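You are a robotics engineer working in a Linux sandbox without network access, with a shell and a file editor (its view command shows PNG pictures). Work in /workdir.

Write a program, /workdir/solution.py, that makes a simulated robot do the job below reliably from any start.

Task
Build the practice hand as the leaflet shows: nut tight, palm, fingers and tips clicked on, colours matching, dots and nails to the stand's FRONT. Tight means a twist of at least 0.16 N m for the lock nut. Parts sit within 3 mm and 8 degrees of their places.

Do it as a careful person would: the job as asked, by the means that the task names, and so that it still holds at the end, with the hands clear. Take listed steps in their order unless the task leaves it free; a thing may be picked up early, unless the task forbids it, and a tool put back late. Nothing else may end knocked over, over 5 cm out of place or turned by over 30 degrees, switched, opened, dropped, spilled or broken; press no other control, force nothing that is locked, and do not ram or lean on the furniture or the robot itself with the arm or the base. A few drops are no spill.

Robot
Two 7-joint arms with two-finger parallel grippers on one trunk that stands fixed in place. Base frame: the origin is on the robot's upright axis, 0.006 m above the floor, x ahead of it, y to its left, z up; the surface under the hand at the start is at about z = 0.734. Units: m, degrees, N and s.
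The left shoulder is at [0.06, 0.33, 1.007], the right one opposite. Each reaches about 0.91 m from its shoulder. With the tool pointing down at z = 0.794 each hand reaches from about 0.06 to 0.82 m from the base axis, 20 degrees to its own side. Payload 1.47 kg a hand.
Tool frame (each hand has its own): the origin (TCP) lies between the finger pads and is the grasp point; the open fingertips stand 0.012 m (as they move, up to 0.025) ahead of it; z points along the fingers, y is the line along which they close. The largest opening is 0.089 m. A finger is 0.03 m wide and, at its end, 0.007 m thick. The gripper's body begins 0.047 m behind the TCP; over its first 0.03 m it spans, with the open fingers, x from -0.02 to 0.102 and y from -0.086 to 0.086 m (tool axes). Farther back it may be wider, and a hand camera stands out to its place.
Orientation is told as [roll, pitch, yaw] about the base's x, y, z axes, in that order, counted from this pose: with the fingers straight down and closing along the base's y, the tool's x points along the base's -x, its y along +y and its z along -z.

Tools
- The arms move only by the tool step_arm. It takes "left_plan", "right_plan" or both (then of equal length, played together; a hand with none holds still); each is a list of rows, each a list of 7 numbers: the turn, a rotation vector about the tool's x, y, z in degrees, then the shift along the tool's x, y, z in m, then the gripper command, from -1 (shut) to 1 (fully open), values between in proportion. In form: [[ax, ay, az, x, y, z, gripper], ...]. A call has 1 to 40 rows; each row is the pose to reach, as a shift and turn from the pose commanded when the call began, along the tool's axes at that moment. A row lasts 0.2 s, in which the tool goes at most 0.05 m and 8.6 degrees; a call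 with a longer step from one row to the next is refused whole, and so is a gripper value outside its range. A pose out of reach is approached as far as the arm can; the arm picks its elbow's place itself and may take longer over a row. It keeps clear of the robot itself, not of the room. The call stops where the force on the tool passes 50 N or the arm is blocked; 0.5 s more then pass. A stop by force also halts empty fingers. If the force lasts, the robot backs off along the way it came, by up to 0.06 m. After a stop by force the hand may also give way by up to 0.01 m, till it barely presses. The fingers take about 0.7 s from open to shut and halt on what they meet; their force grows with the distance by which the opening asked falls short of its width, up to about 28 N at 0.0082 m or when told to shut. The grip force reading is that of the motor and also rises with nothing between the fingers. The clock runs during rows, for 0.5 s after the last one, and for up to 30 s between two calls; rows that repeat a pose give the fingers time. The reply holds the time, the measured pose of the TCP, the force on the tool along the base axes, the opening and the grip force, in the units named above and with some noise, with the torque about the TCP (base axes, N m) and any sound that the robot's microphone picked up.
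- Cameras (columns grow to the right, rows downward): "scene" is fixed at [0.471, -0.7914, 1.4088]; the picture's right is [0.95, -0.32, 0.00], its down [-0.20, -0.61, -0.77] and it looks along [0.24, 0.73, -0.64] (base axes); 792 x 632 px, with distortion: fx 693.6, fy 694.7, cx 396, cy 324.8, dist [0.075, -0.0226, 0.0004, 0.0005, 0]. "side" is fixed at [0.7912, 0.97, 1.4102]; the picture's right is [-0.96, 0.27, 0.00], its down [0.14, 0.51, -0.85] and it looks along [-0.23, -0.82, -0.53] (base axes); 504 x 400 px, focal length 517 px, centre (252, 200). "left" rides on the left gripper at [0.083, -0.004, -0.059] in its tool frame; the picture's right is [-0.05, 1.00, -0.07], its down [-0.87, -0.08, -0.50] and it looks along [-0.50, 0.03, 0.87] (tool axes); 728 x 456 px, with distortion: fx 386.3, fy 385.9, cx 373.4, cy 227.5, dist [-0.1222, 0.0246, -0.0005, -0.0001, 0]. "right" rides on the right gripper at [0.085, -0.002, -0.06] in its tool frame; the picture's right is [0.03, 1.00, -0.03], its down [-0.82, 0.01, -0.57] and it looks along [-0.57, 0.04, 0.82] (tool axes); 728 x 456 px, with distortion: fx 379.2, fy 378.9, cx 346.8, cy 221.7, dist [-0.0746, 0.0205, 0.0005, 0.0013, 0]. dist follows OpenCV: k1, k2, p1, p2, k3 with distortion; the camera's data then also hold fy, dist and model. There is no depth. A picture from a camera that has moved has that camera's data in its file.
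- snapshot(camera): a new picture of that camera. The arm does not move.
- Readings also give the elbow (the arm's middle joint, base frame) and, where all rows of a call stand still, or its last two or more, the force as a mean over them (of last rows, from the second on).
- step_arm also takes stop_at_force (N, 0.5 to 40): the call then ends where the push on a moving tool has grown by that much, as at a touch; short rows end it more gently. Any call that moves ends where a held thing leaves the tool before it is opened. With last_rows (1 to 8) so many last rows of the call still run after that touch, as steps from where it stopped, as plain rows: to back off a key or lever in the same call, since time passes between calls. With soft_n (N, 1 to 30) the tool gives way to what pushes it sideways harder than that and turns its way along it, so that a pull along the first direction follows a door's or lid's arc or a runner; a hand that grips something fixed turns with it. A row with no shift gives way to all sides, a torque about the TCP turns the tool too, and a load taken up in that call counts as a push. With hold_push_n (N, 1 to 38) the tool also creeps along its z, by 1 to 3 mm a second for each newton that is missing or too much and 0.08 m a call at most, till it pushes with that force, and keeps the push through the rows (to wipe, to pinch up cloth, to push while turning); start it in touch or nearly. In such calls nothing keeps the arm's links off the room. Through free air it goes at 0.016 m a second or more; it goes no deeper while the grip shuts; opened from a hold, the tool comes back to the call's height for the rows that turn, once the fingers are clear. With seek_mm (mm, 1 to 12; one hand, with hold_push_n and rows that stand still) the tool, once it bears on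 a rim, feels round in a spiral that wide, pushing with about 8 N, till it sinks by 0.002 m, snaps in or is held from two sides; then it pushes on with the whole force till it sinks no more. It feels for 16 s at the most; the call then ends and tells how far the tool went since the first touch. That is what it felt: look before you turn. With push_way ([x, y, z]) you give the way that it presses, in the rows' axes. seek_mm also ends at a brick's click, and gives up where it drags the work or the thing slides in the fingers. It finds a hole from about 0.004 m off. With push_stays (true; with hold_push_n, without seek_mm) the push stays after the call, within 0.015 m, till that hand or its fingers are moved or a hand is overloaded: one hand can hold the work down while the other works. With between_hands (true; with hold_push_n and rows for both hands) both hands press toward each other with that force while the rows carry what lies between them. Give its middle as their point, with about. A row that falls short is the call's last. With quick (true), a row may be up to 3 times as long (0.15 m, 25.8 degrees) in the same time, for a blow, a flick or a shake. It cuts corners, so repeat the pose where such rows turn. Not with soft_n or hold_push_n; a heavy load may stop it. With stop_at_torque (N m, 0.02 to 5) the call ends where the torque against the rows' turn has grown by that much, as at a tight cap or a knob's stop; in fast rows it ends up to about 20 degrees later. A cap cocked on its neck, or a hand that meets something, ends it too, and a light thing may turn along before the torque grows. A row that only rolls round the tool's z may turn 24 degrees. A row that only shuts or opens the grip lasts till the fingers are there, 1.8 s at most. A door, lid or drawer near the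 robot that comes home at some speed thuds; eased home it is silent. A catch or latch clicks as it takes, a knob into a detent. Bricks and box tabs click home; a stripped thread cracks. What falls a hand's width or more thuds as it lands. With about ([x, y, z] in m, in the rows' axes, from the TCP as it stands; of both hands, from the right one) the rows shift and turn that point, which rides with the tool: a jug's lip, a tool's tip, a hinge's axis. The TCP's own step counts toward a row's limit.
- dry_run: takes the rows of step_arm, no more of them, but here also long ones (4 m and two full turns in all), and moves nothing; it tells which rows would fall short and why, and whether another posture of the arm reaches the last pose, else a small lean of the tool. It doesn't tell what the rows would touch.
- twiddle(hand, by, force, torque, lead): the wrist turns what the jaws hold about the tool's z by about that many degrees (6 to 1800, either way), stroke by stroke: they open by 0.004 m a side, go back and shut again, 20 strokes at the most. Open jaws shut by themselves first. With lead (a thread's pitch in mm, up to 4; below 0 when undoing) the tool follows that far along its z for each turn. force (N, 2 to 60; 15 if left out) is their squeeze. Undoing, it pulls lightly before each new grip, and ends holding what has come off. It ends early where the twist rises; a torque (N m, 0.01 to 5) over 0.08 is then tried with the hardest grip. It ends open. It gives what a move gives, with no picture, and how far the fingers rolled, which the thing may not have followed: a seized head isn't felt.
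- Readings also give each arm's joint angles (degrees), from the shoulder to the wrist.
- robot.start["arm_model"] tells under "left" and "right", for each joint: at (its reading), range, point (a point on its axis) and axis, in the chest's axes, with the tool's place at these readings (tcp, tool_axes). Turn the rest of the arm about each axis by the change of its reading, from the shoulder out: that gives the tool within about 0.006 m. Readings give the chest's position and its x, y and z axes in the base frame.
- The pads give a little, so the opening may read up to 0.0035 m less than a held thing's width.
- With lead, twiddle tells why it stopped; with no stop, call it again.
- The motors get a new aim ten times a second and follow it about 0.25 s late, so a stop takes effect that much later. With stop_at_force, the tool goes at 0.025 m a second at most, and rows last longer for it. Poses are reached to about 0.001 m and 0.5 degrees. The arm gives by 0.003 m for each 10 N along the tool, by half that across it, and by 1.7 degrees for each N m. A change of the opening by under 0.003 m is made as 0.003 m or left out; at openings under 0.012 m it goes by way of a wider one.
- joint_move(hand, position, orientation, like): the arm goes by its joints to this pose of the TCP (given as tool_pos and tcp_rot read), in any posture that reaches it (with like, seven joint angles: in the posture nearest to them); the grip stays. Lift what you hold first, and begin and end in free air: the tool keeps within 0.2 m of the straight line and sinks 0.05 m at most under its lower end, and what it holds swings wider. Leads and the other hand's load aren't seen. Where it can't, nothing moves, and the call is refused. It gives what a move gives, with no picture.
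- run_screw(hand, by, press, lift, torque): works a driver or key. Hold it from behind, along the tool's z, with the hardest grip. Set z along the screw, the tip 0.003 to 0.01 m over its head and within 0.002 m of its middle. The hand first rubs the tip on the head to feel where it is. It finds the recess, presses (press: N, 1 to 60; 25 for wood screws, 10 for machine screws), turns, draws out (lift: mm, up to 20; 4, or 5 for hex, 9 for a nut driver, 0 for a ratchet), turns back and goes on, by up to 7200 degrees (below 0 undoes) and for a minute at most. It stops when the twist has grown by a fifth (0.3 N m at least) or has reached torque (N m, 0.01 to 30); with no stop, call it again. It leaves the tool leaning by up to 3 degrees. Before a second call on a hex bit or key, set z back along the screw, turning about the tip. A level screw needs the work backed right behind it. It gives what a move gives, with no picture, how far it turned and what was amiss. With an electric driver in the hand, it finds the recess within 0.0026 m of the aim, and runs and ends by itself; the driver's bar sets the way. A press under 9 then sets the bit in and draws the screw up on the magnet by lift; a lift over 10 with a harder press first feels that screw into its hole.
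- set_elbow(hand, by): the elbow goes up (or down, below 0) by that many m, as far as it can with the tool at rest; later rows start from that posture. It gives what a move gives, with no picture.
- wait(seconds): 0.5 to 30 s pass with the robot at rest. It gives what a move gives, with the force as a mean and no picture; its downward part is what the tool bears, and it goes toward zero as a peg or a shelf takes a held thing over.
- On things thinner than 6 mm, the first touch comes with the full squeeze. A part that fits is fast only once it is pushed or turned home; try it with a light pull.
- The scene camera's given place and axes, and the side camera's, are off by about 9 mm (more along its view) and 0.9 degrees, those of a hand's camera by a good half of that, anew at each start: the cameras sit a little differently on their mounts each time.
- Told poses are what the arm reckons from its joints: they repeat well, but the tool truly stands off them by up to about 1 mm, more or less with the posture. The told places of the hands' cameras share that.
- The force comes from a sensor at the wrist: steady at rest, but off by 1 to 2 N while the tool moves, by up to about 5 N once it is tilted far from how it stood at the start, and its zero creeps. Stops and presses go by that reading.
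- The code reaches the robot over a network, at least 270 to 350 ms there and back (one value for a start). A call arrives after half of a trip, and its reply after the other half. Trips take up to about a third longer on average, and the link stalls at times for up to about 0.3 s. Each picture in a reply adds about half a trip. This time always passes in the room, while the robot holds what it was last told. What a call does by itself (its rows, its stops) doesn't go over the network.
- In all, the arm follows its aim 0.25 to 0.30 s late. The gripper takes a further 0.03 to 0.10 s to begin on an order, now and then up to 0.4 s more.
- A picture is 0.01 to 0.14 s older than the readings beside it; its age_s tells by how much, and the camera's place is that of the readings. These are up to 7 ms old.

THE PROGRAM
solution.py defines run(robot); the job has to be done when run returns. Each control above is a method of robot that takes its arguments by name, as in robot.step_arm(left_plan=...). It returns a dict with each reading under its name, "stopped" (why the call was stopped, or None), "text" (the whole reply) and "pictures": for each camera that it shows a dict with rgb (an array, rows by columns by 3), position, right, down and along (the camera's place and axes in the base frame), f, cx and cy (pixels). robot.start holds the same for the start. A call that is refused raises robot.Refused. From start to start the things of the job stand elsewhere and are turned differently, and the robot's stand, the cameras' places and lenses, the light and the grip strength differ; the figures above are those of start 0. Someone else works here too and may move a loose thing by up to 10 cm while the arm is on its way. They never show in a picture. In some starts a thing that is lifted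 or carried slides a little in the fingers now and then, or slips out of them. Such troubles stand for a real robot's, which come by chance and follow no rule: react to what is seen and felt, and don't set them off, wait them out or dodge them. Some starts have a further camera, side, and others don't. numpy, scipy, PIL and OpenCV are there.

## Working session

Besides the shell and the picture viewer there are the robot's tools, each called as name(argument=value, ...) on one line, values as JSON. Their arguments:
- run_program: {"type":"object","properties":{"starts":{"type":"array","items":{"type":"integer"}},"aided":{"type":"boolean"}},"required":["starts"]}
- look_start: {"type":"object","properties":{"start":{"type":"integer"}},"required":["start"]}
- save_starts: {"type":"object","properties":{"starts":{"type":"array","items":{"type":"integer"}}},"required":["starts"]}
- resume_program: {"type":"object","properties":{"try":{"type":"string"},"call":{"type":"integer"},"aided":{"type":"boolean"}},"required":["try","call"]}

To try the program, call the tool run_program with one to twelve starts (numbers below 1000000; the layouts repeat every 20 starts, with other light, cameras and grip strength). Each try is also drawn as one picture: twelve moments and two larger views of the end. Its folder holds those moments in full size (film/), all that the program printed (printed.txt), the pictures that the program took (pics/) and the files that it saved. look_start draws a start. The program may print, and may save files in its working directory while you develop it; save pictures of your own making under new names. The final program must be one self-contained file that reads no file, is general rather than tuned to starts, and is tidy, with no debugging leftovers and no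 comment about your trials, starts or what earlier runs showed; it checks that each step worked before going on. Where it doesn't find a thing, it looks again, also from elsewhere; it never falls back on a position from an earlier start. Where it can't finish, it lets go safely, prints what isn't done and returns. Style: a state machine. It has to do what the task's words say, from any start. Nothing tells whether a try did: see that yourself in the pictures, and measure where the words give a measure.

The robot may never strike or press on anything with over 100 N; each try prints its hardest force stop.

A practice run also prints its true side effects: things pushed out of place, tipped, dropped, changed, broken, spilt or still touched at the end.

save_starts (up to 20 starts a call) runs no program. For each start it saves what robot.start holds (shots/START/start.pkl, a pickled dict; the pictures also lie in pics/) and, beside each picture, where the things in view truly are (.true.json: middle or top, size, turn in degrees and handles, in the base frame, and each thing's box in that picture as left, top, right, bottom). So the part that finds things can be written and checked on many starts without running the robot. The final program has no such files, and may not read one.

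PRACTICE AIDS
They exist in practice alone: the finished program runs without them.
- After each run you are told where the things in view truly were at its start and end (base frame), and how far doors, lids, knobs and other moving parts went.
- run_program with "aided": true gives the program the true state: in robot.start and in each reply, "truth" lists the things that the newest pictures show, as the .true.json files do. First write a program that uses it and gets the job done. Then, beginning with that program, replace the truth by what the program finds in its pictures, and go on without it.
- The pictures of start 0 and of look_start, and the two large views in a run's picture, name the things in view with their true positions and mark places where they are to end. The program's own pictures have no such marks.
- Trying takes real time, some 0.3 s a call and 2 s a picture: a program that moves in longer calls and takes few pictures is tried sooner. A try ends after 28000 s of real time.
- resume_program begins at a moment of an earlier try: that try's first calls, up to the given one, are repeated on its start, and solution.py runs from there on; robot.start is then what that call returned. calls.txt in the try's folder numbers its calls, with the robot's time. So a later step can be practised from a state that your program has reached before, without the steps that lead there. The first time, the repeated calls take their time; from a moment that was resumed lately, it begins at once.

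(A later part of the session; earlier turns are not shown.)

```bash
cd /workdir; cat runs/031_start507/printed.txt | tail -20; grep -n '!!' runs/031_start507/log.txt; ls runs/031_start507; tail -80 runs/031_start507/log.txt | cut -c1-260
```

```text
set_down: the thumb tip slipped out of the jaws
Not done: thumb tip, index tip, middle tip, ring tip, little tip
1011:!! set_down [thumb tip] n864: the thumb tip slipped out of the jaws
calls.pkl
calls.txt
film
film.png
log.txt
pics
printed.txt
solution.py
start.pkl
v0012.pkl
v0017.pkl
v0020.pkl
v0028.pkl
v0032.pkl
v0039.pkl
v0047.pkl
v0051.pkl
v0055.pkl
v0062.pkl
v0066.pkl
v0072.pkl
v0080.pkl
v0085.pkl
v0096.pkl
v0101.pkl
v0105.pkl
v0112.pkl
v0113.pkl
v0115.pkl
v0116.pkl
v0123.pkl
v0124.pkl
v0135.pkl
v0141.pkl
v0148.pkl
v0153.pkl
v0157.pkl
v0166.pkl
v0167.pkl
v0169.pkl
v0170.pkl
v0177.pkl
v0178.pkl
v0186.pkl
v0192.pkl
v0198.pkl
v0203.pkl
v0207.pkl
v0216.pkl
v0217.pkl
v0219.pkl
v0220.pkl
v0343.pkl
v0349.pkl
v0355.pkl
v0360.pkl
v0367.pkl
v0372.pkl
v0376.pkl
v0385.pkl
v0391.pkl
v0397.pkl
v0402.pkl
v0411.pkl
v0412.pkl
v0425.pkl
v0432.pkl
v0433.pkl
v0435.pkl
v0436.pkl
v0445.pkl
v0446.pkl
v0457.pkl
v0465.pkl
v0470.pkl
v0475.pkl
v0481.pkl
v0491.pkl
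v0497.pkl
v0508.pkl
v0513.pkl
v0521.pkl
v0528.pkl
v0529.pkl
v0531.pkl
v0532.pkl
v0544.pkl
v0545.pkl
v0552.pkl
v0558.pkl
v0567.pkl
v0572.pkl
v0577.pkl
v0587.pkl
v0593.pkl
v0601.pkl
v0606.pkl
v0611.pkl
v0618.pkl
v0619.pkl
v0621.pkl
v0622.pkl
v0631.pkl
v0632.pkl
v0641.pkl
v0647.pkl
v0652.pkl
v0657.pkl
v0664.pkl
v0671.pkl
v0672.pkl
v0674.pkl
v0675.pkl
v0685.pkl
v0686.pkl
v0695.pkl
v0701.pkl
v0707.pkl
v0712.pkl
v0718.pkl
v0725.pkl
v0726.pkl
v0728.pkl
v0729.pkl
v0739.pkl
v0740.pkl
v0748.pkl
v0754.pkl
v0763.pkl
v0768.pkl
v0774.pkl
v0784.pkl
v0790.pkl
v0798.pkl
v0803.pkl
v0811.pkl
v0818.pkl
v0819.pkl
v0821.pkl
v0822.pkl
v0834.pkl
v0835.pkl
v0842.pkl
v0847.pkl
v0854.pkl
v0859.pkl
v0869.pkl
v0874.pkl
v0883.pkl
v0888.pkl
v0892.pkl
v0899.pkl
v0903.pkl
v0910.pkl
v0919.pkl
v0923.pkl
v0927.pkl
v0933.pkl
v0937.pkl
v0944.pkl
v0950.pkl
v0957.pkl
v0962.pkl
v0967.pkl
v0973.pkl
v0980.pkl
v0986.pkl
v0991.pkl
v0997.pkl
v1003.pkl
v1011.pkl
v1015.pkl
v1019.pkl
v1026.pkl
v1030.pkl
v1037.pkl
v1045.pkl
v1049.pkl
v1053.pkl
v1059.pkl
v1063.pkl
v1069.pkl
v1076.pkl
v1080.pkl
v1084.pkl
v1091.pkl
v1098.pkl
v1105.pkl
v1112.pkl
v1118.pkl
v1125.pkl
v1129.pkl
v1136.pkl
v1141.pkl
v1145.pkl
v1152.pkl
v1156.pkl
v1163.pkl
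v1170.pkl
v1174.pkl
v1178.pkl
v1184.pkl
v1188.pkl
v1194.pkl
v1199.pkl
v1206.pkl
v1213.pkl
v1220.pkl
v1226.pkl
v1232.pkl
v1238.pkl
v1245.pkl
v1251.pkl
v1257.pkl
v1265.pkl
v1273.pkl
v1278.pkl
v1285.pkl
v1289.pkl
v1296.pkl
v1303.pkl
v1309.pkl
v1313.pkl
v1320.pkl
v1324.pkl
v1330.pkl
v1336.pkl
v1343.pkl
v1350.pkl
v1357.pkl
v1362.pkl
v1367.pkl
v1373.pkl
v1379.pkl
v1384.pkl
v1388.pkl
v1394.pkl
v1403.pkl
v1408.pkl
v1416.pkl
v1420.pkl
v1427.pkl
v1434.pkl
v1438.pkl
v1442.pkl
v1450.pkl
v1454.pkl
v1460.pkl
v1466.pkl
v1473.pkl
v1479.pkl
v1485.pkl
v1492.pkl
v1499.pkl
v1504.pkl
v1508.pkl
v1514.pkl
v1521.pkl
v1529.pkl
v1534.pkl
v1539.pkl
v1546.pkl
v1550.pkl
v1557.pkl
v1566.pkl
v1570.pkl
v1574.pkl
v1581.pkl
v1585.pkl
v1592.pkl
v1599.pkl
v1603.pkl
v1607.pkl
v1614.pkl
v1619.pkl
v1624.pkl
v1630.pkl
v1636.pkl
v1642.pkl
v1649.pkl
v1656.pkl
v1663.pkl
v1669.pkl
v1674.pkl
v1679.pkl
v1687.pkl
v1697.pkl
v1703.pkl
v1707.pkl
v1711.pkl
v1716.pkl
v1723.pkl
v1730.pkl
v1734.pkl
v1738.pkl
v1745.pkl
v1752.pkl
v1759.pkl
v1765.pkl
v1772.pkl
v1779.pkl
v1785.pkl
v1793.pkl
v1798.pkl
v1802.pkl
v1809.pkl
v1813.pkl
v1820.pkl
v1828.pkl
v1832.pkl
v1836.pkl
v1843.pkl
v1847.pkl
v1855.pkl
v1862.pkl
v1866.pkl
v1871.pkl
v1879.pkl
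v1884.pkl
v1889.pkl
v1895.pkl
v1901.pkl
v1906.pkl
v1910.pkl
v1916.pkl
v1924.pkl
v1929.pkl
v1937.pkl
v1941.pkl
v1948.pkl
v1956.pkl
v1960.pkl
v1964.pkl
v1970.pkl
v1974.pkl
v1980.pkl
v1986.pkl
v1993.pkl
v2000.pkl
v2007.pkl
v2012.pkl
v2017.pkl
v2022.pkl
v2027.pkl
v2032.pkl
v2037.pkl
v2045.pkl
v2050.pkl
v2053.pkl
v2061.pkl
v2065.pkl
v2072.pkl
v2080.pkl
v2084.pkl
v2088.pkl
v2094.pkl
v2098.pkl
v2104.pkl
v2110.pkl
v2117.pkl
v2123.pkl
v2129.pkl
v2136.pkl
v2143.pkl
v2149.pkl
v2155.pkl
v2160.pkl
v2165.pkl
v2171.pkl
v2178.pkl
v2183.pkl
v2189.pkl
v2193.pkl
v2200.pkl
v2208.pkl
v2212.pkl
v2216.pkl
v2222.pkl
v2226.pkl
v2232.pkl
v2238.pkl
v2245.pkl
v2250.pkl
v2254.pkl
v2261.pkl
v2268.pkl
v2275.pkl
v2281.pkl
v2286.pkl
v2291.pkl
v2297.pkl
v2307.pkl
v2311.pkl
v2319.pkl
v2323.pkl
v2330.pkl
v2338.pkl
v2342.pkl
v2346.pkl
v2352.pkl
v2356.pkl
v2362.pkl
v2368.pkl
v2375.pkl
v2382.pkl
v2388.pkl
v2395.pkl
v2402.pkl
v2409.pkl
v2415.pkl
v2420.pkl
v2425.pkl
v2431.pkl
v2438.pkl
v2443.pkl
v2450.pkl
v2454.pkl
v2461.pkl
v2470.pkl
v2475.pkl
v2479.pkl
v2483.pkl
v2488.pkl
v2495.pkl
v2501.pkl
v2508.pkl
v2513.pkl
v2518.pkl
v2525.pkl
v2531.pkl
v2537.pkl
v2543.pkl
v2550.pkl
v2556.pkl
v2565.pkl
v2572.pkl
v2578.pkl
v2584.pkl
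v2589.pkl
v2596.pkl
v2604.pkl
v2610.pkl
v2614.pkl
v2618.pkl
v2623.pkl
v2630.pkl
  2541 t4299 joint l [596.  508.  948.6] F [-3.2  1.8  2.7] Tz-0.02 w22.4  
  2543 snap left
search (1s) thumb tip None
  2544 t4303 joint l [ 615.3  499.1 1013.5] F [-2.9  1.7  2.8] Tz-0.12 w22.4  
  2545 t4305 joint l [ 632.4  478.8 1086.4] F [-2.7  1.7  2.8] Tz-0.21 w22.4  
  2546 t4306 joint l [ 643.3  443.4 1165.5] F [-3.2  1.7  2.1] Tz-0.32 w22.4  
  2547 t4308 joint l [ 681.5  429.  1045.6] F [-2.9  1.7  2.6] Tz-0.30 w22.4  
  2548 t4309 joint l [689.8 379.4 924. ] F [-2.9  1.6  2.7] Tz-0.24 w22.4  
  2550 snap left
  2551 t4313 joint l [ 684.   453.  1102.7] F [-2.6  1.8  2.3] Tz-0.32 w22.4  
  2552 t4314 joint l [ 615.3  463.1 1267.1] F [-2.7  2.   2.8] Tz-0.31 w22.4  
  2553 t4316 joint l [ 672.9  517.9 1109.1] F [-2.8  1.7  2.6] Tz-0.16 w22.4  
  2554 t4318 joint l [702.1 545.2 948.8] F [-2.7  2.1  2.7] Tz-0.04 w22.4  
  2556 snap left
search (1s) thumb tip None
  2557 t4322 joint l [ 682.6  532.1 1020.1] F [-3.   1.5  2.9] Tz-0.10 w22.4  
  2558 t4323 joint l [ 665.2  498.7 1096.7] F [-2.7  1.8  2.7] Tz-0.21 w22.4  
  2559 t4325 joint l [ 642.5  443.  1166.4] F [-2.7  1.9  2.4] Tz-0.30 w22.4  
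  2560 t4326 joint l [ 610.6  430.  1181. ] F [-2.9  1.9  2.6] Tz-0.38 w22.4  
  2561 t4328 joint l [ 575.6  388.2 1152.8] F [-2.7  1.7  2.5] Tz-0.33 w22.4  
  2562 t4330 joint l [ 524.8  320.4 1077.2] F [-2.8  1.6  2.3] Tz-0.21 w22.4  
  2563 t4332 joint l [436.  233.3 974.2] F [-3.2  1.5  2.5] Tz-0.02 w22.4  
  2565 snap left
  2566 t4336 joint l [ 498.8  286.7 1005.5] F [-2.6  1.8  2.6] Tz-0.15 w22.4  
  2567 t4338 joint l [ 537.   357.2 1000.8] F [-2.6  1.5  2.9] Tz-0.13 w22.4  
  2568 t4340 joint l [548.2 409.7 974.6] F [-2.5  2.2  2.8] Tz-0.11 w22.4  
  2569 t4342 joint l [549.9 429.5 959. ] F [-2.6  1.8  2.7] Tz0.05 w22.4  
  2570 t4344 joint l [566.7 433.3 977.8] F [-2.8  1.9  2.6] Tz0.13 w22.4  
  2572 snap left
  2573 t4347 joint l [577.2 547.4 961.6] F [-2.8  1.8  2.9] Tz-0.09 w22.4  
  2574 t4349 joint l [ 590.4  585.5 1004.7] F [-2.8  1.9  2.3] Tz-0.26 w22.4  
  2575 t4350 joint l [ 579.2  535.8 1019.8] F [-2.6  2.1  2.4] Tz-0.25 w22.4  
  2576 t4352 joint l [504.9 462.  972.5] F [-3.2  2.   2.6] Tz-0.11 w22.4  
  2578 snap left
  2579 t4356 joint l [ 590.9  454.7 1018.2] F [-2.9  1.8  2.9] Tz-0.22 w22.4  
  2580 t4357 joint l [ 621.5  421.3 1048.8] F [-2.5  1.8  2.9] Tz-0.27 w22.4  
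  2581 t4359 joint l [ 647.1  437.4 1056.4] F [-3.   2.   2.7] Tz-0.33 w22.4  
  2582 t4360 joint l [638.7 382.9 984.7] F [-2.9  1.8  2.3] Tz-0.21 w22.4  
  2584 snap left
  2585 t4364 joint l [ 677.7  320.6 1055.5] F [-2.7  1.9  2.5] Tz-0.21 w22.4  
  2586 t4365 joint l [648.5 258.  989.1] F [-3.   1.9  2.7] Tz-0.25 w22.4  
  2587 t4367 joint l [602.2 171.2 985.4] F [-2.9  2.1  2.6] Tz-0.31 w22.4  
  2589 snap left
  2590 t4370 joint l [623.1 196.4 963.5] F [-3.   1.8  2.6] Tz-0.17 w22.4  
  2591 t4372 joint l [ 636.4  191.3 1055.7] F [-3.3  1.7  2.7] Tz-0.09 w22.4  
  2592 t4373 joint l [ 611.9  181.5 1215.1] F [-2.8  1.4  2.5] Tz-0.08 w22.4  
  2593 t4375 joint l [ 641.9  193.7 1036.3] F [-3.   2.2  2.7] Tz-0.07 w22.4  
  2594 t4377 joint l [622.4 191.3 986.2] F [-3.1  1.6  2.6] Tz0.05 w22.4  
  2596 snap left
  2597 t4382 joint l [ 591.8  293.7 1110.8] F [-2.8  1.8  2.6] Tz-0.20 w22.4  
  2598 t4383 joint l [ 460.2  396.  1096.5] F [-2.9  1.6  2.7] Tz-0.11 w22.4  
  2599 t4386 joint r [ 496.5 -372.9 1079.9] F [-1.3 -0.1 -0.7] Tz0.10 w20.8  
  2600 t4388 joint r [ 530.5 -282.2 1074.1] F [-2.1 -0.5 -0.5] Tz0.19 w20.8  
  2601 t4390 joint r [ 515.2 -149.9 1041.2] F [-2.2 -1.  -0.4] Tz0.16 w20.8  
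  2602 t4392 joint r [437.2 -39.7 974.5] F [-2.4 -0.8 -0.1] Tz-0.01 w20.8  
  2604 snap right
  2605 t4395 joint r [517.2 -96.5 996.5] F [-2.  -0.6 -0.7] Tz-0.01 w20.8  
  2606 t4398 joint r [ 579.6 -179.5 1045.9] F [-1.9 -0.3 -0.8] Tz-0.05 w20.8  {'differs': array([ 26.,  -0., -26.,   0.,   1.,  -0.,  -1.])}
  2607 t4399 joint r [ 575.5 -207.7  974.8] F [-1.6 -0.7 -1. ] Tz-0.05 w20.8  
  2608 t4400 joint r [ 569.5 -239.1  976.4] F [-1.4  0.  -1.4] Tz-0.11 w20.8  
  2610 snap right
  2611 t4404 joint r [ 537.5 -221.   957.5] F [-1.6 -0.1 -0.6] Tz-0.04 w20.8  
  2612 t4406 joint r [ 502.9 -245.3  972.4] F [-1.8 -0.5 -0.7] Tz0.08 w20.8  
  2614 snap right
  2615 t4410 joint r [ 647.6 -239.8 1052.8] F [-2.2 -0.6 -0.3] Tz0.19 w20.8  
  2616 t4412 joint r [ 625.6 -195.3  985. ] F [-0.9 -0.2 -1.1] Tz0.07 w20.8  
  2618 snap right
  2619 t4415 joint r [ 590.1 -139.9 1156.6] F [-1.9  0.  -0.5] Tz0.09 w20.8  {'differs': array([ 9.,  1., -9., -0., -1.,  0.,  0.])}
  2620 t4417 joint r [ 511.4  -50.6 1196. ] F [-1.7 -0.1 -0.8] Tz0.13 w20.8  
  2621 t4419 joint r [506.2 -10.3 991.4] F [-1.5  0.  -0.9] Tz0.15 w20.8  
  2623 snap right
  2624 t4424 joint r [ 483.8    8.4 1092.1] F [-1.4 -0.1 -0.9] Tz0.10 w20.8  
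  2625 t4426 joint r [ 482.6   -2.  1126. ] F [-1.7 -0.4 -1.1] Tz0.08 w20.8  
  2626 t4428 joint r [ 495.3   -6.2 1087. ] F [-1.3 -0.2 -1.2] Tz0.02 w20.8  
  2627 t4429 joint r [ 569.1   -6.4 1068. ] F [-1.5  0.1 -1.2] Tz-0.03 w20.8  
  2628 t4431 joint r [632.9  -3.3 985.4] F [-1.8  0.4 -0.9] Tz-0.07 w20.8  
  2630 snap right
survey (15s) board [722.   48.8 751.4] -86.7 missing ['thumb tip']
  2631 t4448 joint r [ 588.3 -224.6 1026.9] F [-1.3  0.2 -1. ] Tz0.02 w20.8  
  2632 t4449 joint r [ 459.9 -396.1 1096.1] F [-1.7 -0.4 -0.4] Tz0.05 w20.8  
```

```bash
cd /workdir; sed -n 965,1020p runs/031_start507/log.txt | cut -c1-240
```

```text
  828 t1529 step_ l [717.6  99.  974.8] F [ 0.2  1.8 21.4] Tz0.12 w15.4  
bear (0s) 21 load [ 0.7  1.2 19.7] turned [-0.2  0.2  0.3] off [0.1 0.7 9.5]
  829 t1530 step_ l [716.   98.4 964.1] F [ 5.6 -0.1  9.5] Tz-0.09 w15.4  {'heard': 'snap'}
  830 t1532 step_ l [716.2  98.7 963.8] F [ 0.9  1.2 18.3] Tz-0.03 w15.4  
bear (0s) 18 load [ 1.4  0.6 16.6] turned [ 0.   0.5 -0.1] off [-0.5  0.8 -1.6] CLICK
slide_on (0s) little finger k0 True off [-0.5  0.8 -1.6]
  831 t1533 step_ l [716.3  98.6 963.8] F [0.5 0.1 2.2] Tz0.01 w15.4  
release little finger clicks 1 off [-0.5  0.7 -1.6]
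  832 t1534 step_ l [716.2  98.6 963.6] F [-0.3  0.4  1.9] Tz0.02 w22.4  
  833 t1537 step_ l [710.6 126.3 997.7] F [-0.6  0.3  1.5] Tz0.05 w22.4 {'stop_at_force': 10} 
  834 snap left
  835 snap right
track (1s) s[0.8, 0.8, 0.8] [722.6  48.2] -85.3 true [722.  47.] -86.0
on_seat (1s) little finger q0.65 [ 0.  -0.1  0.7] [ 0.2 -0.  -1.8] SEAT [719.8  82.5 955.1] tilt 0.0 yaw -85.3 | err [ 0.8  0.5 -0.9] true tilt 0 yaw -85.0
  836 t1542 joint l [ 649.2  249.4 1064.5] F [-0.3  0.6  1.7] Tz0.00 w22.4  
  837 t1544 joint l [ 556.3  336.1 1096.8] F [-0.1  0.4  1.6] Tz-0.01 w22.4  
  838 t1545 joint l [ 459.7  396.2 1096.8] F [-0.2  0.4  1.7] Tz-0.02 w22.4  
  839 t1547 joint r [662.5 -54.1 956.2] F [-1.3 -1.5  0.3] Tz0.13 w26.9  
  840 t1549 joint r [ 550.8 -252.1  847.7] F [-1.  -1.3 -0.4] Tz0.04 w26.9  
  842 snap right
  843 t1552 joint r [ 618.4 -215.8  853.2] F [-1.5 -0.8  0.4] Tz0.04 w26.9  
  844 t1554 joint r [ 631.  -229.6  856.8] F [-1.3 -1.2 -0.1] Tz0.11 w26.9  
  845 t1556 joint r [ 572.  -235.6  855.8] F [-0.9 -0.5 -0.3] Tz0.03 w26.9  
  847 snap right
inspect (1s) thumb tip [ 596.7 -241.3  757.6] tilt 70.5 yaw 69.3 | err [0.7 0.7 0.6] true tilt 71 yaw 70.0
plan (9s) thumb tip: right merit 0.61 th80 ph100 w19.2 cost 4.2 to [618.3 -17.5 753. ] seats=False 
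pick thumb tip
  848 t1568 step_ r [ 572.3 -235.7  855.7] F [-1.  -0.5  0. ] Tz0.03 w30.7  
  849 t1570 joint r [ 577.5 -247.4  904.3] F [-0.9 -0.6 -0.4] Tz0.04 w30.7  
  850 t1572 joint r [ 581.3 -241.  1002.1] F [-1.6 -0.5  0.2] Tz0.06 w30.7  
  851 t1573 joint r [ 591.6 -229.9  907.7] F [-1.1  0.   0. ] Tz-0.01 w30.7  
  852 t1575 joint r [ 591.2 -245.4  808.1] F [-0.3 -1.4 -0.6] Tz0.02 w30.7  
  854 snap right
confirm (0s) thumb tip q0.76 [ 597.3 -241.2  757.6] tilt 70.7 yaw 70.1 | err [1.3 0.8 0.6] true tilt 71 yaw 70.0
  855 t1579 step_ r [ 596.4 -243.9  780.9] F [-0.8 -0.3 -0.3] Tz-0.01 w30.7 {'stop_at_force': 5.0} 
  856 t1580 step_ r [ 597.3 -243.9  777.5] F [-1.2 -0.1 -0.2] Tz-0.02 w30.7 {'stop_at_force': 5.0} 
  857 t1582 step_ r [ 597.3 -243.9  777.4] F [-1.  -0.4 -0.1] Tz-0.02 w20.5  
  858 t1585 step_ r [ 597.1 -243.7  817.6] F [-0.5  0.  -0.3] Tz-0.02 w20.5 {'stop_at_force': 12} 
  859 snap right
sight_held (0s) q0.85 [ 597.4 -240.6  798. ] tilt 70.9 yaw 70.5 | err [1.4 0.4 1. ] true tilt 71 yaw 70.0 inhand [-20.4  -0.1  21.8]
set_down right
  860 t1587 joint r [ 624.7 -217.5  848.8] F [-0.9 -0.3 -0.2] Tz-0.03 w20.5  
  861 t1589 joint r [ 652.2 -179.7  888.6] F [-1.3 -0.4 -0.1] Tz-0.06 w20.5  
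  862 t1590 joint r [ 614.2 -123.3  834.9] F [-0.8 -0.4 -0.4] Tz-0.07 w20.5  
  863 t1592 joint r [600.  -68.3 814.7] F [-1.3 -0.6 -0.2] Tz-0.16 w9.6  
  864 t1594 step_ r [599.9 -68.  814.5] F [-1.3 -0.6 -0.1] Tz-0.15 w20.8  {'heard': 'thud, thud'}
!! set_down [thumb tip] n864: the thumb tip slipped out of the jaws
withdraw left
withdraw right
  865 t1597 step_ r [599.9 -68.  881.2] F [-1.5 -0.4 -0.3] Tz-0.18 w20.8 {'stop_at_force': 10} 
  866 t1599 joint r [ 577.7 -172.3  873.9] F [-1.4 -0.6  0.2] Tz-0.16 w20.8  
  867 t1601 joint r [ 539.4 -249.6  889.3] F [-1.4 -1.5  0.2] Tz-0.12 w20.8  
  869 snap right
  870 t1604 joint r [ 519.6 -172.2  937.2] F [-1.1 -0.2 -0.8] Tz-0.12 w20.8  
  871 t1606 joint r [ 504.3 -109.   959.2] F [-0.6 -0.5 -0.5] Tz-0.03 w20.8  
  872 t1607 joint r [488.1 -30.6 955.2] F [-1.2 -0.2 -0.2] Tz0.01 w20.8  
```

```bash
cd /workdir; cat src/l_grasp.py src/m_planner.py
```

```text
# ---------------------------------------------------------------- grasps

SIDEWAYS, DEPTHS = np.arange(-32, 33.0), np.arange(-20, 37.0)
MARGIN, PAD_CORNER = 1.8, 3.85
PICK_SPARE, RELEASE_SPARE, LIFT = 12, 6, 40
FIRM, LIGHT = 0.55, 0.25


class Approach:
    """One way in which the jaws can come at a handle; how deep and how far sideways they go is still open."""

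    def __init__(self, shape, handle, R):
        self.handle, self.body = handle, shape.layer(handle.bottom, handle.top)
        middle = handle.points.mean(0)
        span = (self.body - middle) @ R[:, 1]
        self.width = np.ptp(span)
        self.base = pose(R, middle + R @ [0, midway(span), -fingertip(min(self.width, FULL_OPEN))])
        self.askew = 0.6 * abs(shape.keyed * R[0, 1] * R[1, 1]) + 0.7 * abs(R[2, 1]) * norm(R[:2, 1])

    @cached_property
    def cover(self):
        """How well the pads cover the handle, for each of the SIDEWAYS and DEPTHS."""
        x, _, z = ((self.handle.points - self.handle.points.mean(0)) @ self.base[:3, :3]).T
        covered = within(SIDEWAYS[:, None] - x, -13, 13, 2) @ within(DEPTHS - z[:, None], self.handle.bite, 34, 2)
        return np.float16(np.minimum(covered / self.handle.enough, 1) - 0.002 * np.hypot(SIDEWAYS[:, None], DEPTHS - 12))


@lru_cache(maxsize=1)
def square_approaches(shape):
    """The approaches in which the jaws close across a shape's axis."""
    return [Approach(shape, handle, rot(2, roll) @ rot(1, tilt) @ TOOL_DOWN)
            for handle in shape.handles for roll in handle.rolls for tilt in handle.tilts]


def level_approaches(shape, up):
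    """The approaches in which the jaws close level on a resting shape, even if they then turn it."""
    ways = (Approach(shape, handle, frame(up, X + 0.1 * Y) @ rot(2, roll) @ rot(1, tilt) @ TOOL_DOWN)
            for handle in shape.handles for roll in range(0, 360, 10) for tilt in range(-60, 61, 10))
    return [approach for approach in ways if approach.width < FULL_OPEN - 8]


@dataclass
class Grasp:
    """The tool's pose in a part's axes, the points and width between the jaws, and how far back they are clear."""
    pose: np.ndarray
    body: np.ndarray
    width: float
    back: float
    merit: float


class Site:
    """A part in one pose, with what stands around it. The part comes or goes from rise above."""

    def __init__(self, bench, part, T, spare, rise=LIFT, things=None):
        self.bench, self.pose, self.spare, self.rise, self.shape = bench, T, spare, rise, part.shape
        floor = grid(*[np.arange(-54, 55, 3)] * 2).reshape(-1, 3) + apply(T, part.shape.middle)
        floor[:, 2] = bench.ground(floor)
        self.level = floor[:, 2].min()
        things = bench.things([part]) if things is None else things
        around = apply(inv(T), np.vstack([apply(P, s.cloud) for s, P in things] + [floor[floor[:, 2] > self.level]]))
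        self.around, self.approaches, self.known = around[norm(around) < 230], square_approaches(part.shape), {}

    def ground_depths(self, approach, boxes):
        T = self.pose @ approach.base
        pads, rest = np.split(apply(T, box_corners(boxes)).reshape(-1, 3), [16])
        rest = rest[apply(inv(self.bench.board), rest + 8 * T[:3, 2])[:, 1] > TABLE_EDGE]
        rounding = PAD_CORNER * (abs(T[2, 0]) + abs(T[2, 2]) - np.hypot(T[2, 0], T[2, 2]))
        gap = min(pads[:, 2].min() + rounding - self.level, (rest[:, 2] - self.bench.ground(rest)).min(initial=1e3) - 2)
        return (gap - MARGIN + SIDEWAYS * T[2, 0]) / max(-T[2, 2], 0.01)

    def depths(self, approach):
        """How deep the jaws can come in freely, for each of the SIDEWAYS."""
        if approach not in self.known:
            boxes = gripper_boxes(round(approach.width), round(approach.width + self.spare))
            limit = self.ground_depths(approach, boxes)
            if limit.max() > DEPTHS[0]:
                own, around = (apply(inv(approach.base), points)
                               for points in (np.vstack([self.shape.cloud, *approach.handle.fence]), self.around))
                own[:, 1] = np.maximum(abs(own[:, 1]) - MARGIN - 0.3, 0)
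                x, y, z = np.r_[own, around].T.copy()
                for low, high in boxes + [[-MARGIN], [MARGIN]]:
                    near = (y > low[1]) & (y < high[1]) & (x > low[0] - 32) & (x < high[0] + 32) & (z < high[2] + 40)
                    off = x[near, None] - SIDEWAYS
                    first = np.where((off > low[0]) & (off < high[0]), z[near, None], 1e3).min(0, initial=1e3)
                    limit = np.minimum(limit, first - high[2])
            self.known[approach] = limit
        return self.known[approach]

    def poses(self, grasp):
        """The tool's poses before the part, at it, and with the part raised."""
        T = self.pose @ grasp.pose
        return [T @ shift(-grasp.back * Z), T, shift(self.rise * Z) @ T]


def best_grasp(approach, sites, least):
    """The best grasp of an approach that is free at all the sites and covers enough, or None."""
    limit, shape = np.inf, sites[0].shape
    for site in sites:
        limit = np.minimum(limit, site.depths(approach))
        free = (DEPTHS <= limit[:, None]) & (approach.cover > least)
        if not free.any() or approach.handle.weak and not is_upright(site.pose):
            return None
    slack = np.clip(ndimage.minimum_filter1d(limit, 5)[:, None] - DEPTHS, -2, 3)
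    merit = np.where(free, approach.cover + 0.02 * slack, -1)
    i, j = np.unravel_index(merit.argmax(), merit.shape)
    G = approach.base @ shift([SIDEWAYS[i], 0, DEPTHS[j]])
    inside = fingertip(approach.width) - apply(inv(G), shape.corners)[:, 2].min()
    slant = abs((sites[0].pose @ G)[2, 1])
    return Grasp(G, approach.body, approach.width, inside + 18, merit[i, j] - approach.askew - 0.4 * slant)


# ---------------------------------------------------------------- planning how a part gets to its seat

@dataclass
class Move:
    """One hand takes a part, starting from a posture, and brings it to a goal."""
    hand: str
    grasp: Grasp
    posture: np.ndarray
    goal: Site
    cost: float


@dataclass
class Plan:
    """The next move, which ends on the seat, on the board, or where the other hand takes the part over."""
    move: Move
    seats: bool = False
    takeover: Move = None
    meeting: np.ndarray = None


def cheapest(moves):
    return min(moves, key=lambda move: move.cost, default=None)


def free_spots(bench, part, ys, most):
    """Places on the board, well apart, where a part is clear of other things and near both arms."""
    spots = apply(bench.board, grid(range(-330, 331, 10), ys).reshape(-1, 3))
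    taken = np.vstack([apply(T, shape.sketch) for shape, T in bench.things([part])])
    room = cdist(spots[:, :2], taken[:, :2]).min(1)
    merit = np.minimum(room, 60) - 0.06 * norm(spots[:, :2] - [400, 60]) + 4 * part.setbacks * DICE.random(len(spots))
    merit[room < 14 + 0.8 * part.shape.radius] = -np.inf
    for _ in range(most):
        if np.isfinite(merit.max()):
            yield spots[merit.argmax()]
            merit[norm(spots - spots[merit.argmax()]) < 70] = -np.inf


def ups(shape, rests):
    """The directions in a shape that may point up as it lies in some of its rests."""
    rolls = (0, 180) if shape is PALM else range(0, 360, 5)
    return [(rot(0, tilt) @ rot(2, roll))[2] for tilt, _ in rests for roll in rolls]


def lying_sites(bench, part, up):
    """For a few free spots, the part resting there at several turns, with a direction of it up."""
    shape, R = part.shape, frame(up, X + 0.1 * Y).T
    laid = pose(R, -R @ shape.middle * [1, 1, 0] - (shape.corners @ up).min() * Z)
    for spot in free_spots(bench, part, range(round(shape.radius) - 100, 40, 10), 4):
        yield [Site(bench, part, pose(rot(2, yaw), spot) @ laid, PICK_SPARE) for yaw in range(0, 360, 40)]


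def resting_site(mover, hand):
    """Where a hand can lay its part down, however that sits in the jaws."""
    hold = mover.holds[hand]
    shape, gripper = hold.part.shape, apply(inv(hold.pose), gripper_shape(round(hold.width)).corners)
    up = max(ups(shape, shape.rests), key=lambda up: min((gripper @ up).min() - (shape.corners @ up).min(), 1) + 0.5 * up[2])
    clearance = mover.gauge(hand)
    for sites in lying_sites(mover.bench, hold.part, up):
        options = [(*mover.posture(hand, shift(s.rise * Z) @ s.pose @ inv(hold.pose), s.pose @ inv(hold.pose)), s) for s in sites]
        for posture, _, site in sorted(options, key=itemgetter(1)):
            if posture is not None and clearance(posture).min() > 2:
                return site
    raise Trouble(f"no place to lay the {hold.part.name} down")


class Planner:
    """Plans for one part where it now lies. After setbacks it also chooses what is not quite the best."""

    def __init__(self, mover, part):
        self.mover, self.bench, self.arms, self.part = mover, mover.bench, mover.rig.arms, part
        self.gauges, self.sifted = {}, set()
        self.here = Site(self.bench, part, part.pose, PICK_SPARE)
        seat = self.bench.seat(part)
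        self.seats = [Site(self.bench, part, seat @ pose(rot(2, yaw)), RELEASE_SPARE, self.bench.summit() + 16 - seat[2, 3])
                      for yaw in ([0] if part.shape.keyed else range(0, 360, 40))]

    def reach(self, hand, poses, opening, near, beside=None):
        """The posture at the first of some poses and its cost, if the arm is free all along them."""
        posture, cost = self.mover.posture(hand, *poses, near=near)
        if posture is None:
            return None, np.inf
        beside = self.mover.homes[OTHER[hand]] if beside is None else beside
        key = hand, round(opening), tuple(beside)
        if key not in self.gauges:
            self.gauges[key] = self.mover.gauge(hand, opening, beside)
        balls = self.mover.links(hand, posture)[1][8:] + poses[1][:3, 3] - poses[0][:3, 3]
        corners = apply(poses[1], box_corners(gripper_boxes(round(opening), round(opening))[2:]))
        if min(*self.bench.room(corners), *self.bench.room(balls) - LINK_RADIUS, *self.gauges[key](posture)) < 2:
            return None, np.inf
        crouch = max(self.bench.board[2, 3] + 150 - balls[:, 2].min(), 0) / 30
        return posture, cost + crouch + max(max(self.arms[hand].stretch(T) for T in poses) - 590, 0) / 20

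    def stretches(self, approach, sites, hands=HANDS):
        """The hands that may reach an approach at all the sites, each with how far it has to stretch."""
        tools = [site.pose @ approach.base for site in sites]
        if any(T[2, 2] > 0.05 or apply(T, EYE)[2] < self.bench.board[2, 3] + 25 for T in tools):
            return []
        return [(hand, stretch) for hand in hands if (stretch := max(map(self.arms[hand].stretch, tools))) < 655]

    def grasps(self, sites, least, hands=HANDS, reached=slice(None), most=1000):
        """The hands and grasps that may suit the sites, the most promising first; most limits how many are tried."""
        first, options = sites[0], []
        if first not in self.sifted:
            self.sifted.add(first)
            first.approaches = [a for a in first.approaches if self.stretches(a, [first]) and best_grasp(a, [first], LIGHT)]
        reachable = [(a, stretches) for a in first.approaches if (stretches := self.stretches(a, sites[reached], hands))]
        for approach, stretches in reachable[::len(reachable) // most + 1]:
            if grasp := best_grasp(approach, sites, least):
                grasp.merit += 0.025 * min(self.part.setbacks, 5) * DICE.normal()
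                options += [(max(stretch - 560, 0) / 40 - 5 * grasp.merit, hand, grasp) for hand, stretch in stretches]
        return [option[1:] for option in sorted(options, key=itemgetter(0))]

    def moves(self, source, goal, grasps):
        """The moves from one site to another that the arms can make with some grasps."""
        for hand, grasp in grasps:
            posture, cost = self.reach(hand, source.poses(grasp), grasp.width + PICK_SPARE, self.mover.homes[hand])
            if posture is not None:
                cost += self.reach(hand, goal.poses(grasp)[::-1], grasp.width, posture)[1]
                if np.isfinite(cost):
                    yield Move(hand, grasp, posture, goal, cost - 5 * grasp.merit)

    def best_move(self, source, goals, least, among=5):
        return cheapest(move for goal in goals
                        for move in itertools.islice(self.moves(source, goal, self.grasps([source, goal], least)), among))

    def by_standing(self):
        """A plan that stands the part on the board so that it can be seated from there.

        Near the table's edge even a level gripper has room to do that. A tip may be left leaning: it rights itself.
        """
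        moves, seat = [], self.seats[0]
        up = unit(Z + 0.2 * self.part.is_tip * self.part.pose[2, :3])
        leaning = pose(turn_onto(up, Z), -(self.part.shape.corners @ up).min() * Z)
        for spot in (*free_spots(self.bench, self.part, range(-70, 41, 10), 3), *free_spots(self.bench, self.part, (-108, -100), 5)):
            for yaw in range(-180, 180, 20):
                T = pose(self.bench.board[:3, :3] @ rot(2, yaw), spot)
                move = self.best_move(self.here, [Site(self.bench, self.part, T @ leaning, PICK_SPARE)], LIGHT, 3)
                site = move and Site(self.bench, self.part, T, PICK_SPARE)
                onward = move and next(self.moves(site, seat, self.grasps([seat, site], FIRM, most=40)), None)
                if onward or move and not is_upright(self.part.pose):
                    move.cost += (onward.cost if onward else 4) + (yaw / 180) ** 2
                    moves.append(move)
            if any(move.cost < 3 for move in moves):
                break
        return moves and Plan(cheapest(moves))

    def by_moving_closer(self):
        """A plan that lays the part, as it lies, in a free place near the arms."""
        shape, up = self.part.shape, self.part.pose[2, :3]
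        source = copy(self.here)
        if not is_upright(self.part.pose):
            source.approaches = self.here.approaches + level_approaches(shape, up)
        for sites in lying_sites(self.bench, self.part, max(ups(shape, shape.rests[:2]), key=up.dot)):
            move = norm(apply(sites[0].pose, shape.middle) - self.part.centre) > 40 and self.best_move(source, sites, LIGHT)
            if move:
                return Plan(move)
        return None

    def meeting(self, giver, given, taken):
        """The postures in which one hand offers the part and the other waits before it, and their cost."""
        taker, options = OTHER[giver], []
        for x, way, roll in itertools.product((-130, 130), BEARINGS[::3], range(0, 360, 45)):
            R = frame(way, X) @ rot(2, roll)
            T = pose(R, apply(self.bench.board, [x, -50, 150]) - R @ self.part.shape.middle)
            offer, take = T @ given.pose, T @ taken.pose
            stretches = np.array([self.arms[giver].stretch(offer), self.arms[taker].stretch(take)])
            if max(offer[2, 2], take[2, 2]) < 0.1 and stretches.max() < 610:
                options.append((abs(stretches - 450).max(), offer, take))
        for _, offer, take in sorted(options, key=itemgetter(0)):
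            first, cost = self.reach(giver, [offer, offer @ shift(-given.back * Z)], given.width, self.mover.homes[giver])
            if first is not None:
                second, more = self.reach(taker, [take @ shift(-taken.back * Z), take], taken.width + 2 * PICK_SPARE,
                                          self.mover.homes[taker], first)
                if second is not None:
                    yield first, second, cost + more

    def by_handing_over(self):
        """A plan in which one hand picks the part up and the other takes it from there to the seat."""
        plans = []
        for giver, given in self.grasps([self.here], FIRM)[:12]:
            posture, cost = self.reach(giver, self.here.poses(given), given.width + PICK_SPARE, self.mover.homes[giver])
            if posture is None:
                continue
            taker, gripper = OTHER[giver], gripper_shape(round(given.width + RELEASE_SPARE))
            held = shift(1e3 * Z) @ self.here.pose
            aloft = Site(self.bench, self.part, held, 2 * PICK_SPARE,
                         things=[(gripper, held @ given.pose @ shift(step)) for step in (5 * X, -5 * X, -30 * Z)])
            onward = ((seat, taken, self.reach(taker, seat.poses(taken)[::-1], taken.width, self.mover.homes[taker])[1])
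                      for seat in self.seats for _, taken in self.grasps([seat, aloft], FIRM, [taker], slice(1)))
            for seat, taken, more in itertools.islice((o for o in onward if np.isfinite(o[2])), 4):
                for first, second, effort in itertools.islice(self.meeting(giver, given, taken), 4):
                    total = cost + more + effort + abs(first - posture).max() / 150 - 5 * (given.merit + taken.merit)
                    plans.append(Plan(Move(giver, given, posture, aloft, total), False, Move(taker, taken, second, seat, 0), first))
        return min(plans, key=lambda plan: plan.move.cost, default=None)

    def plan(self):
        """The best plan, or None if there is no way to grip the part."""
        move = self.best_move(self.here, self.seats, FIRM, 4 + 12 // len(self.seats))
        return Plan(move, seats=True) if move else self.by_standing() or self.by_handing_over() or self.by_moving_closer()
```

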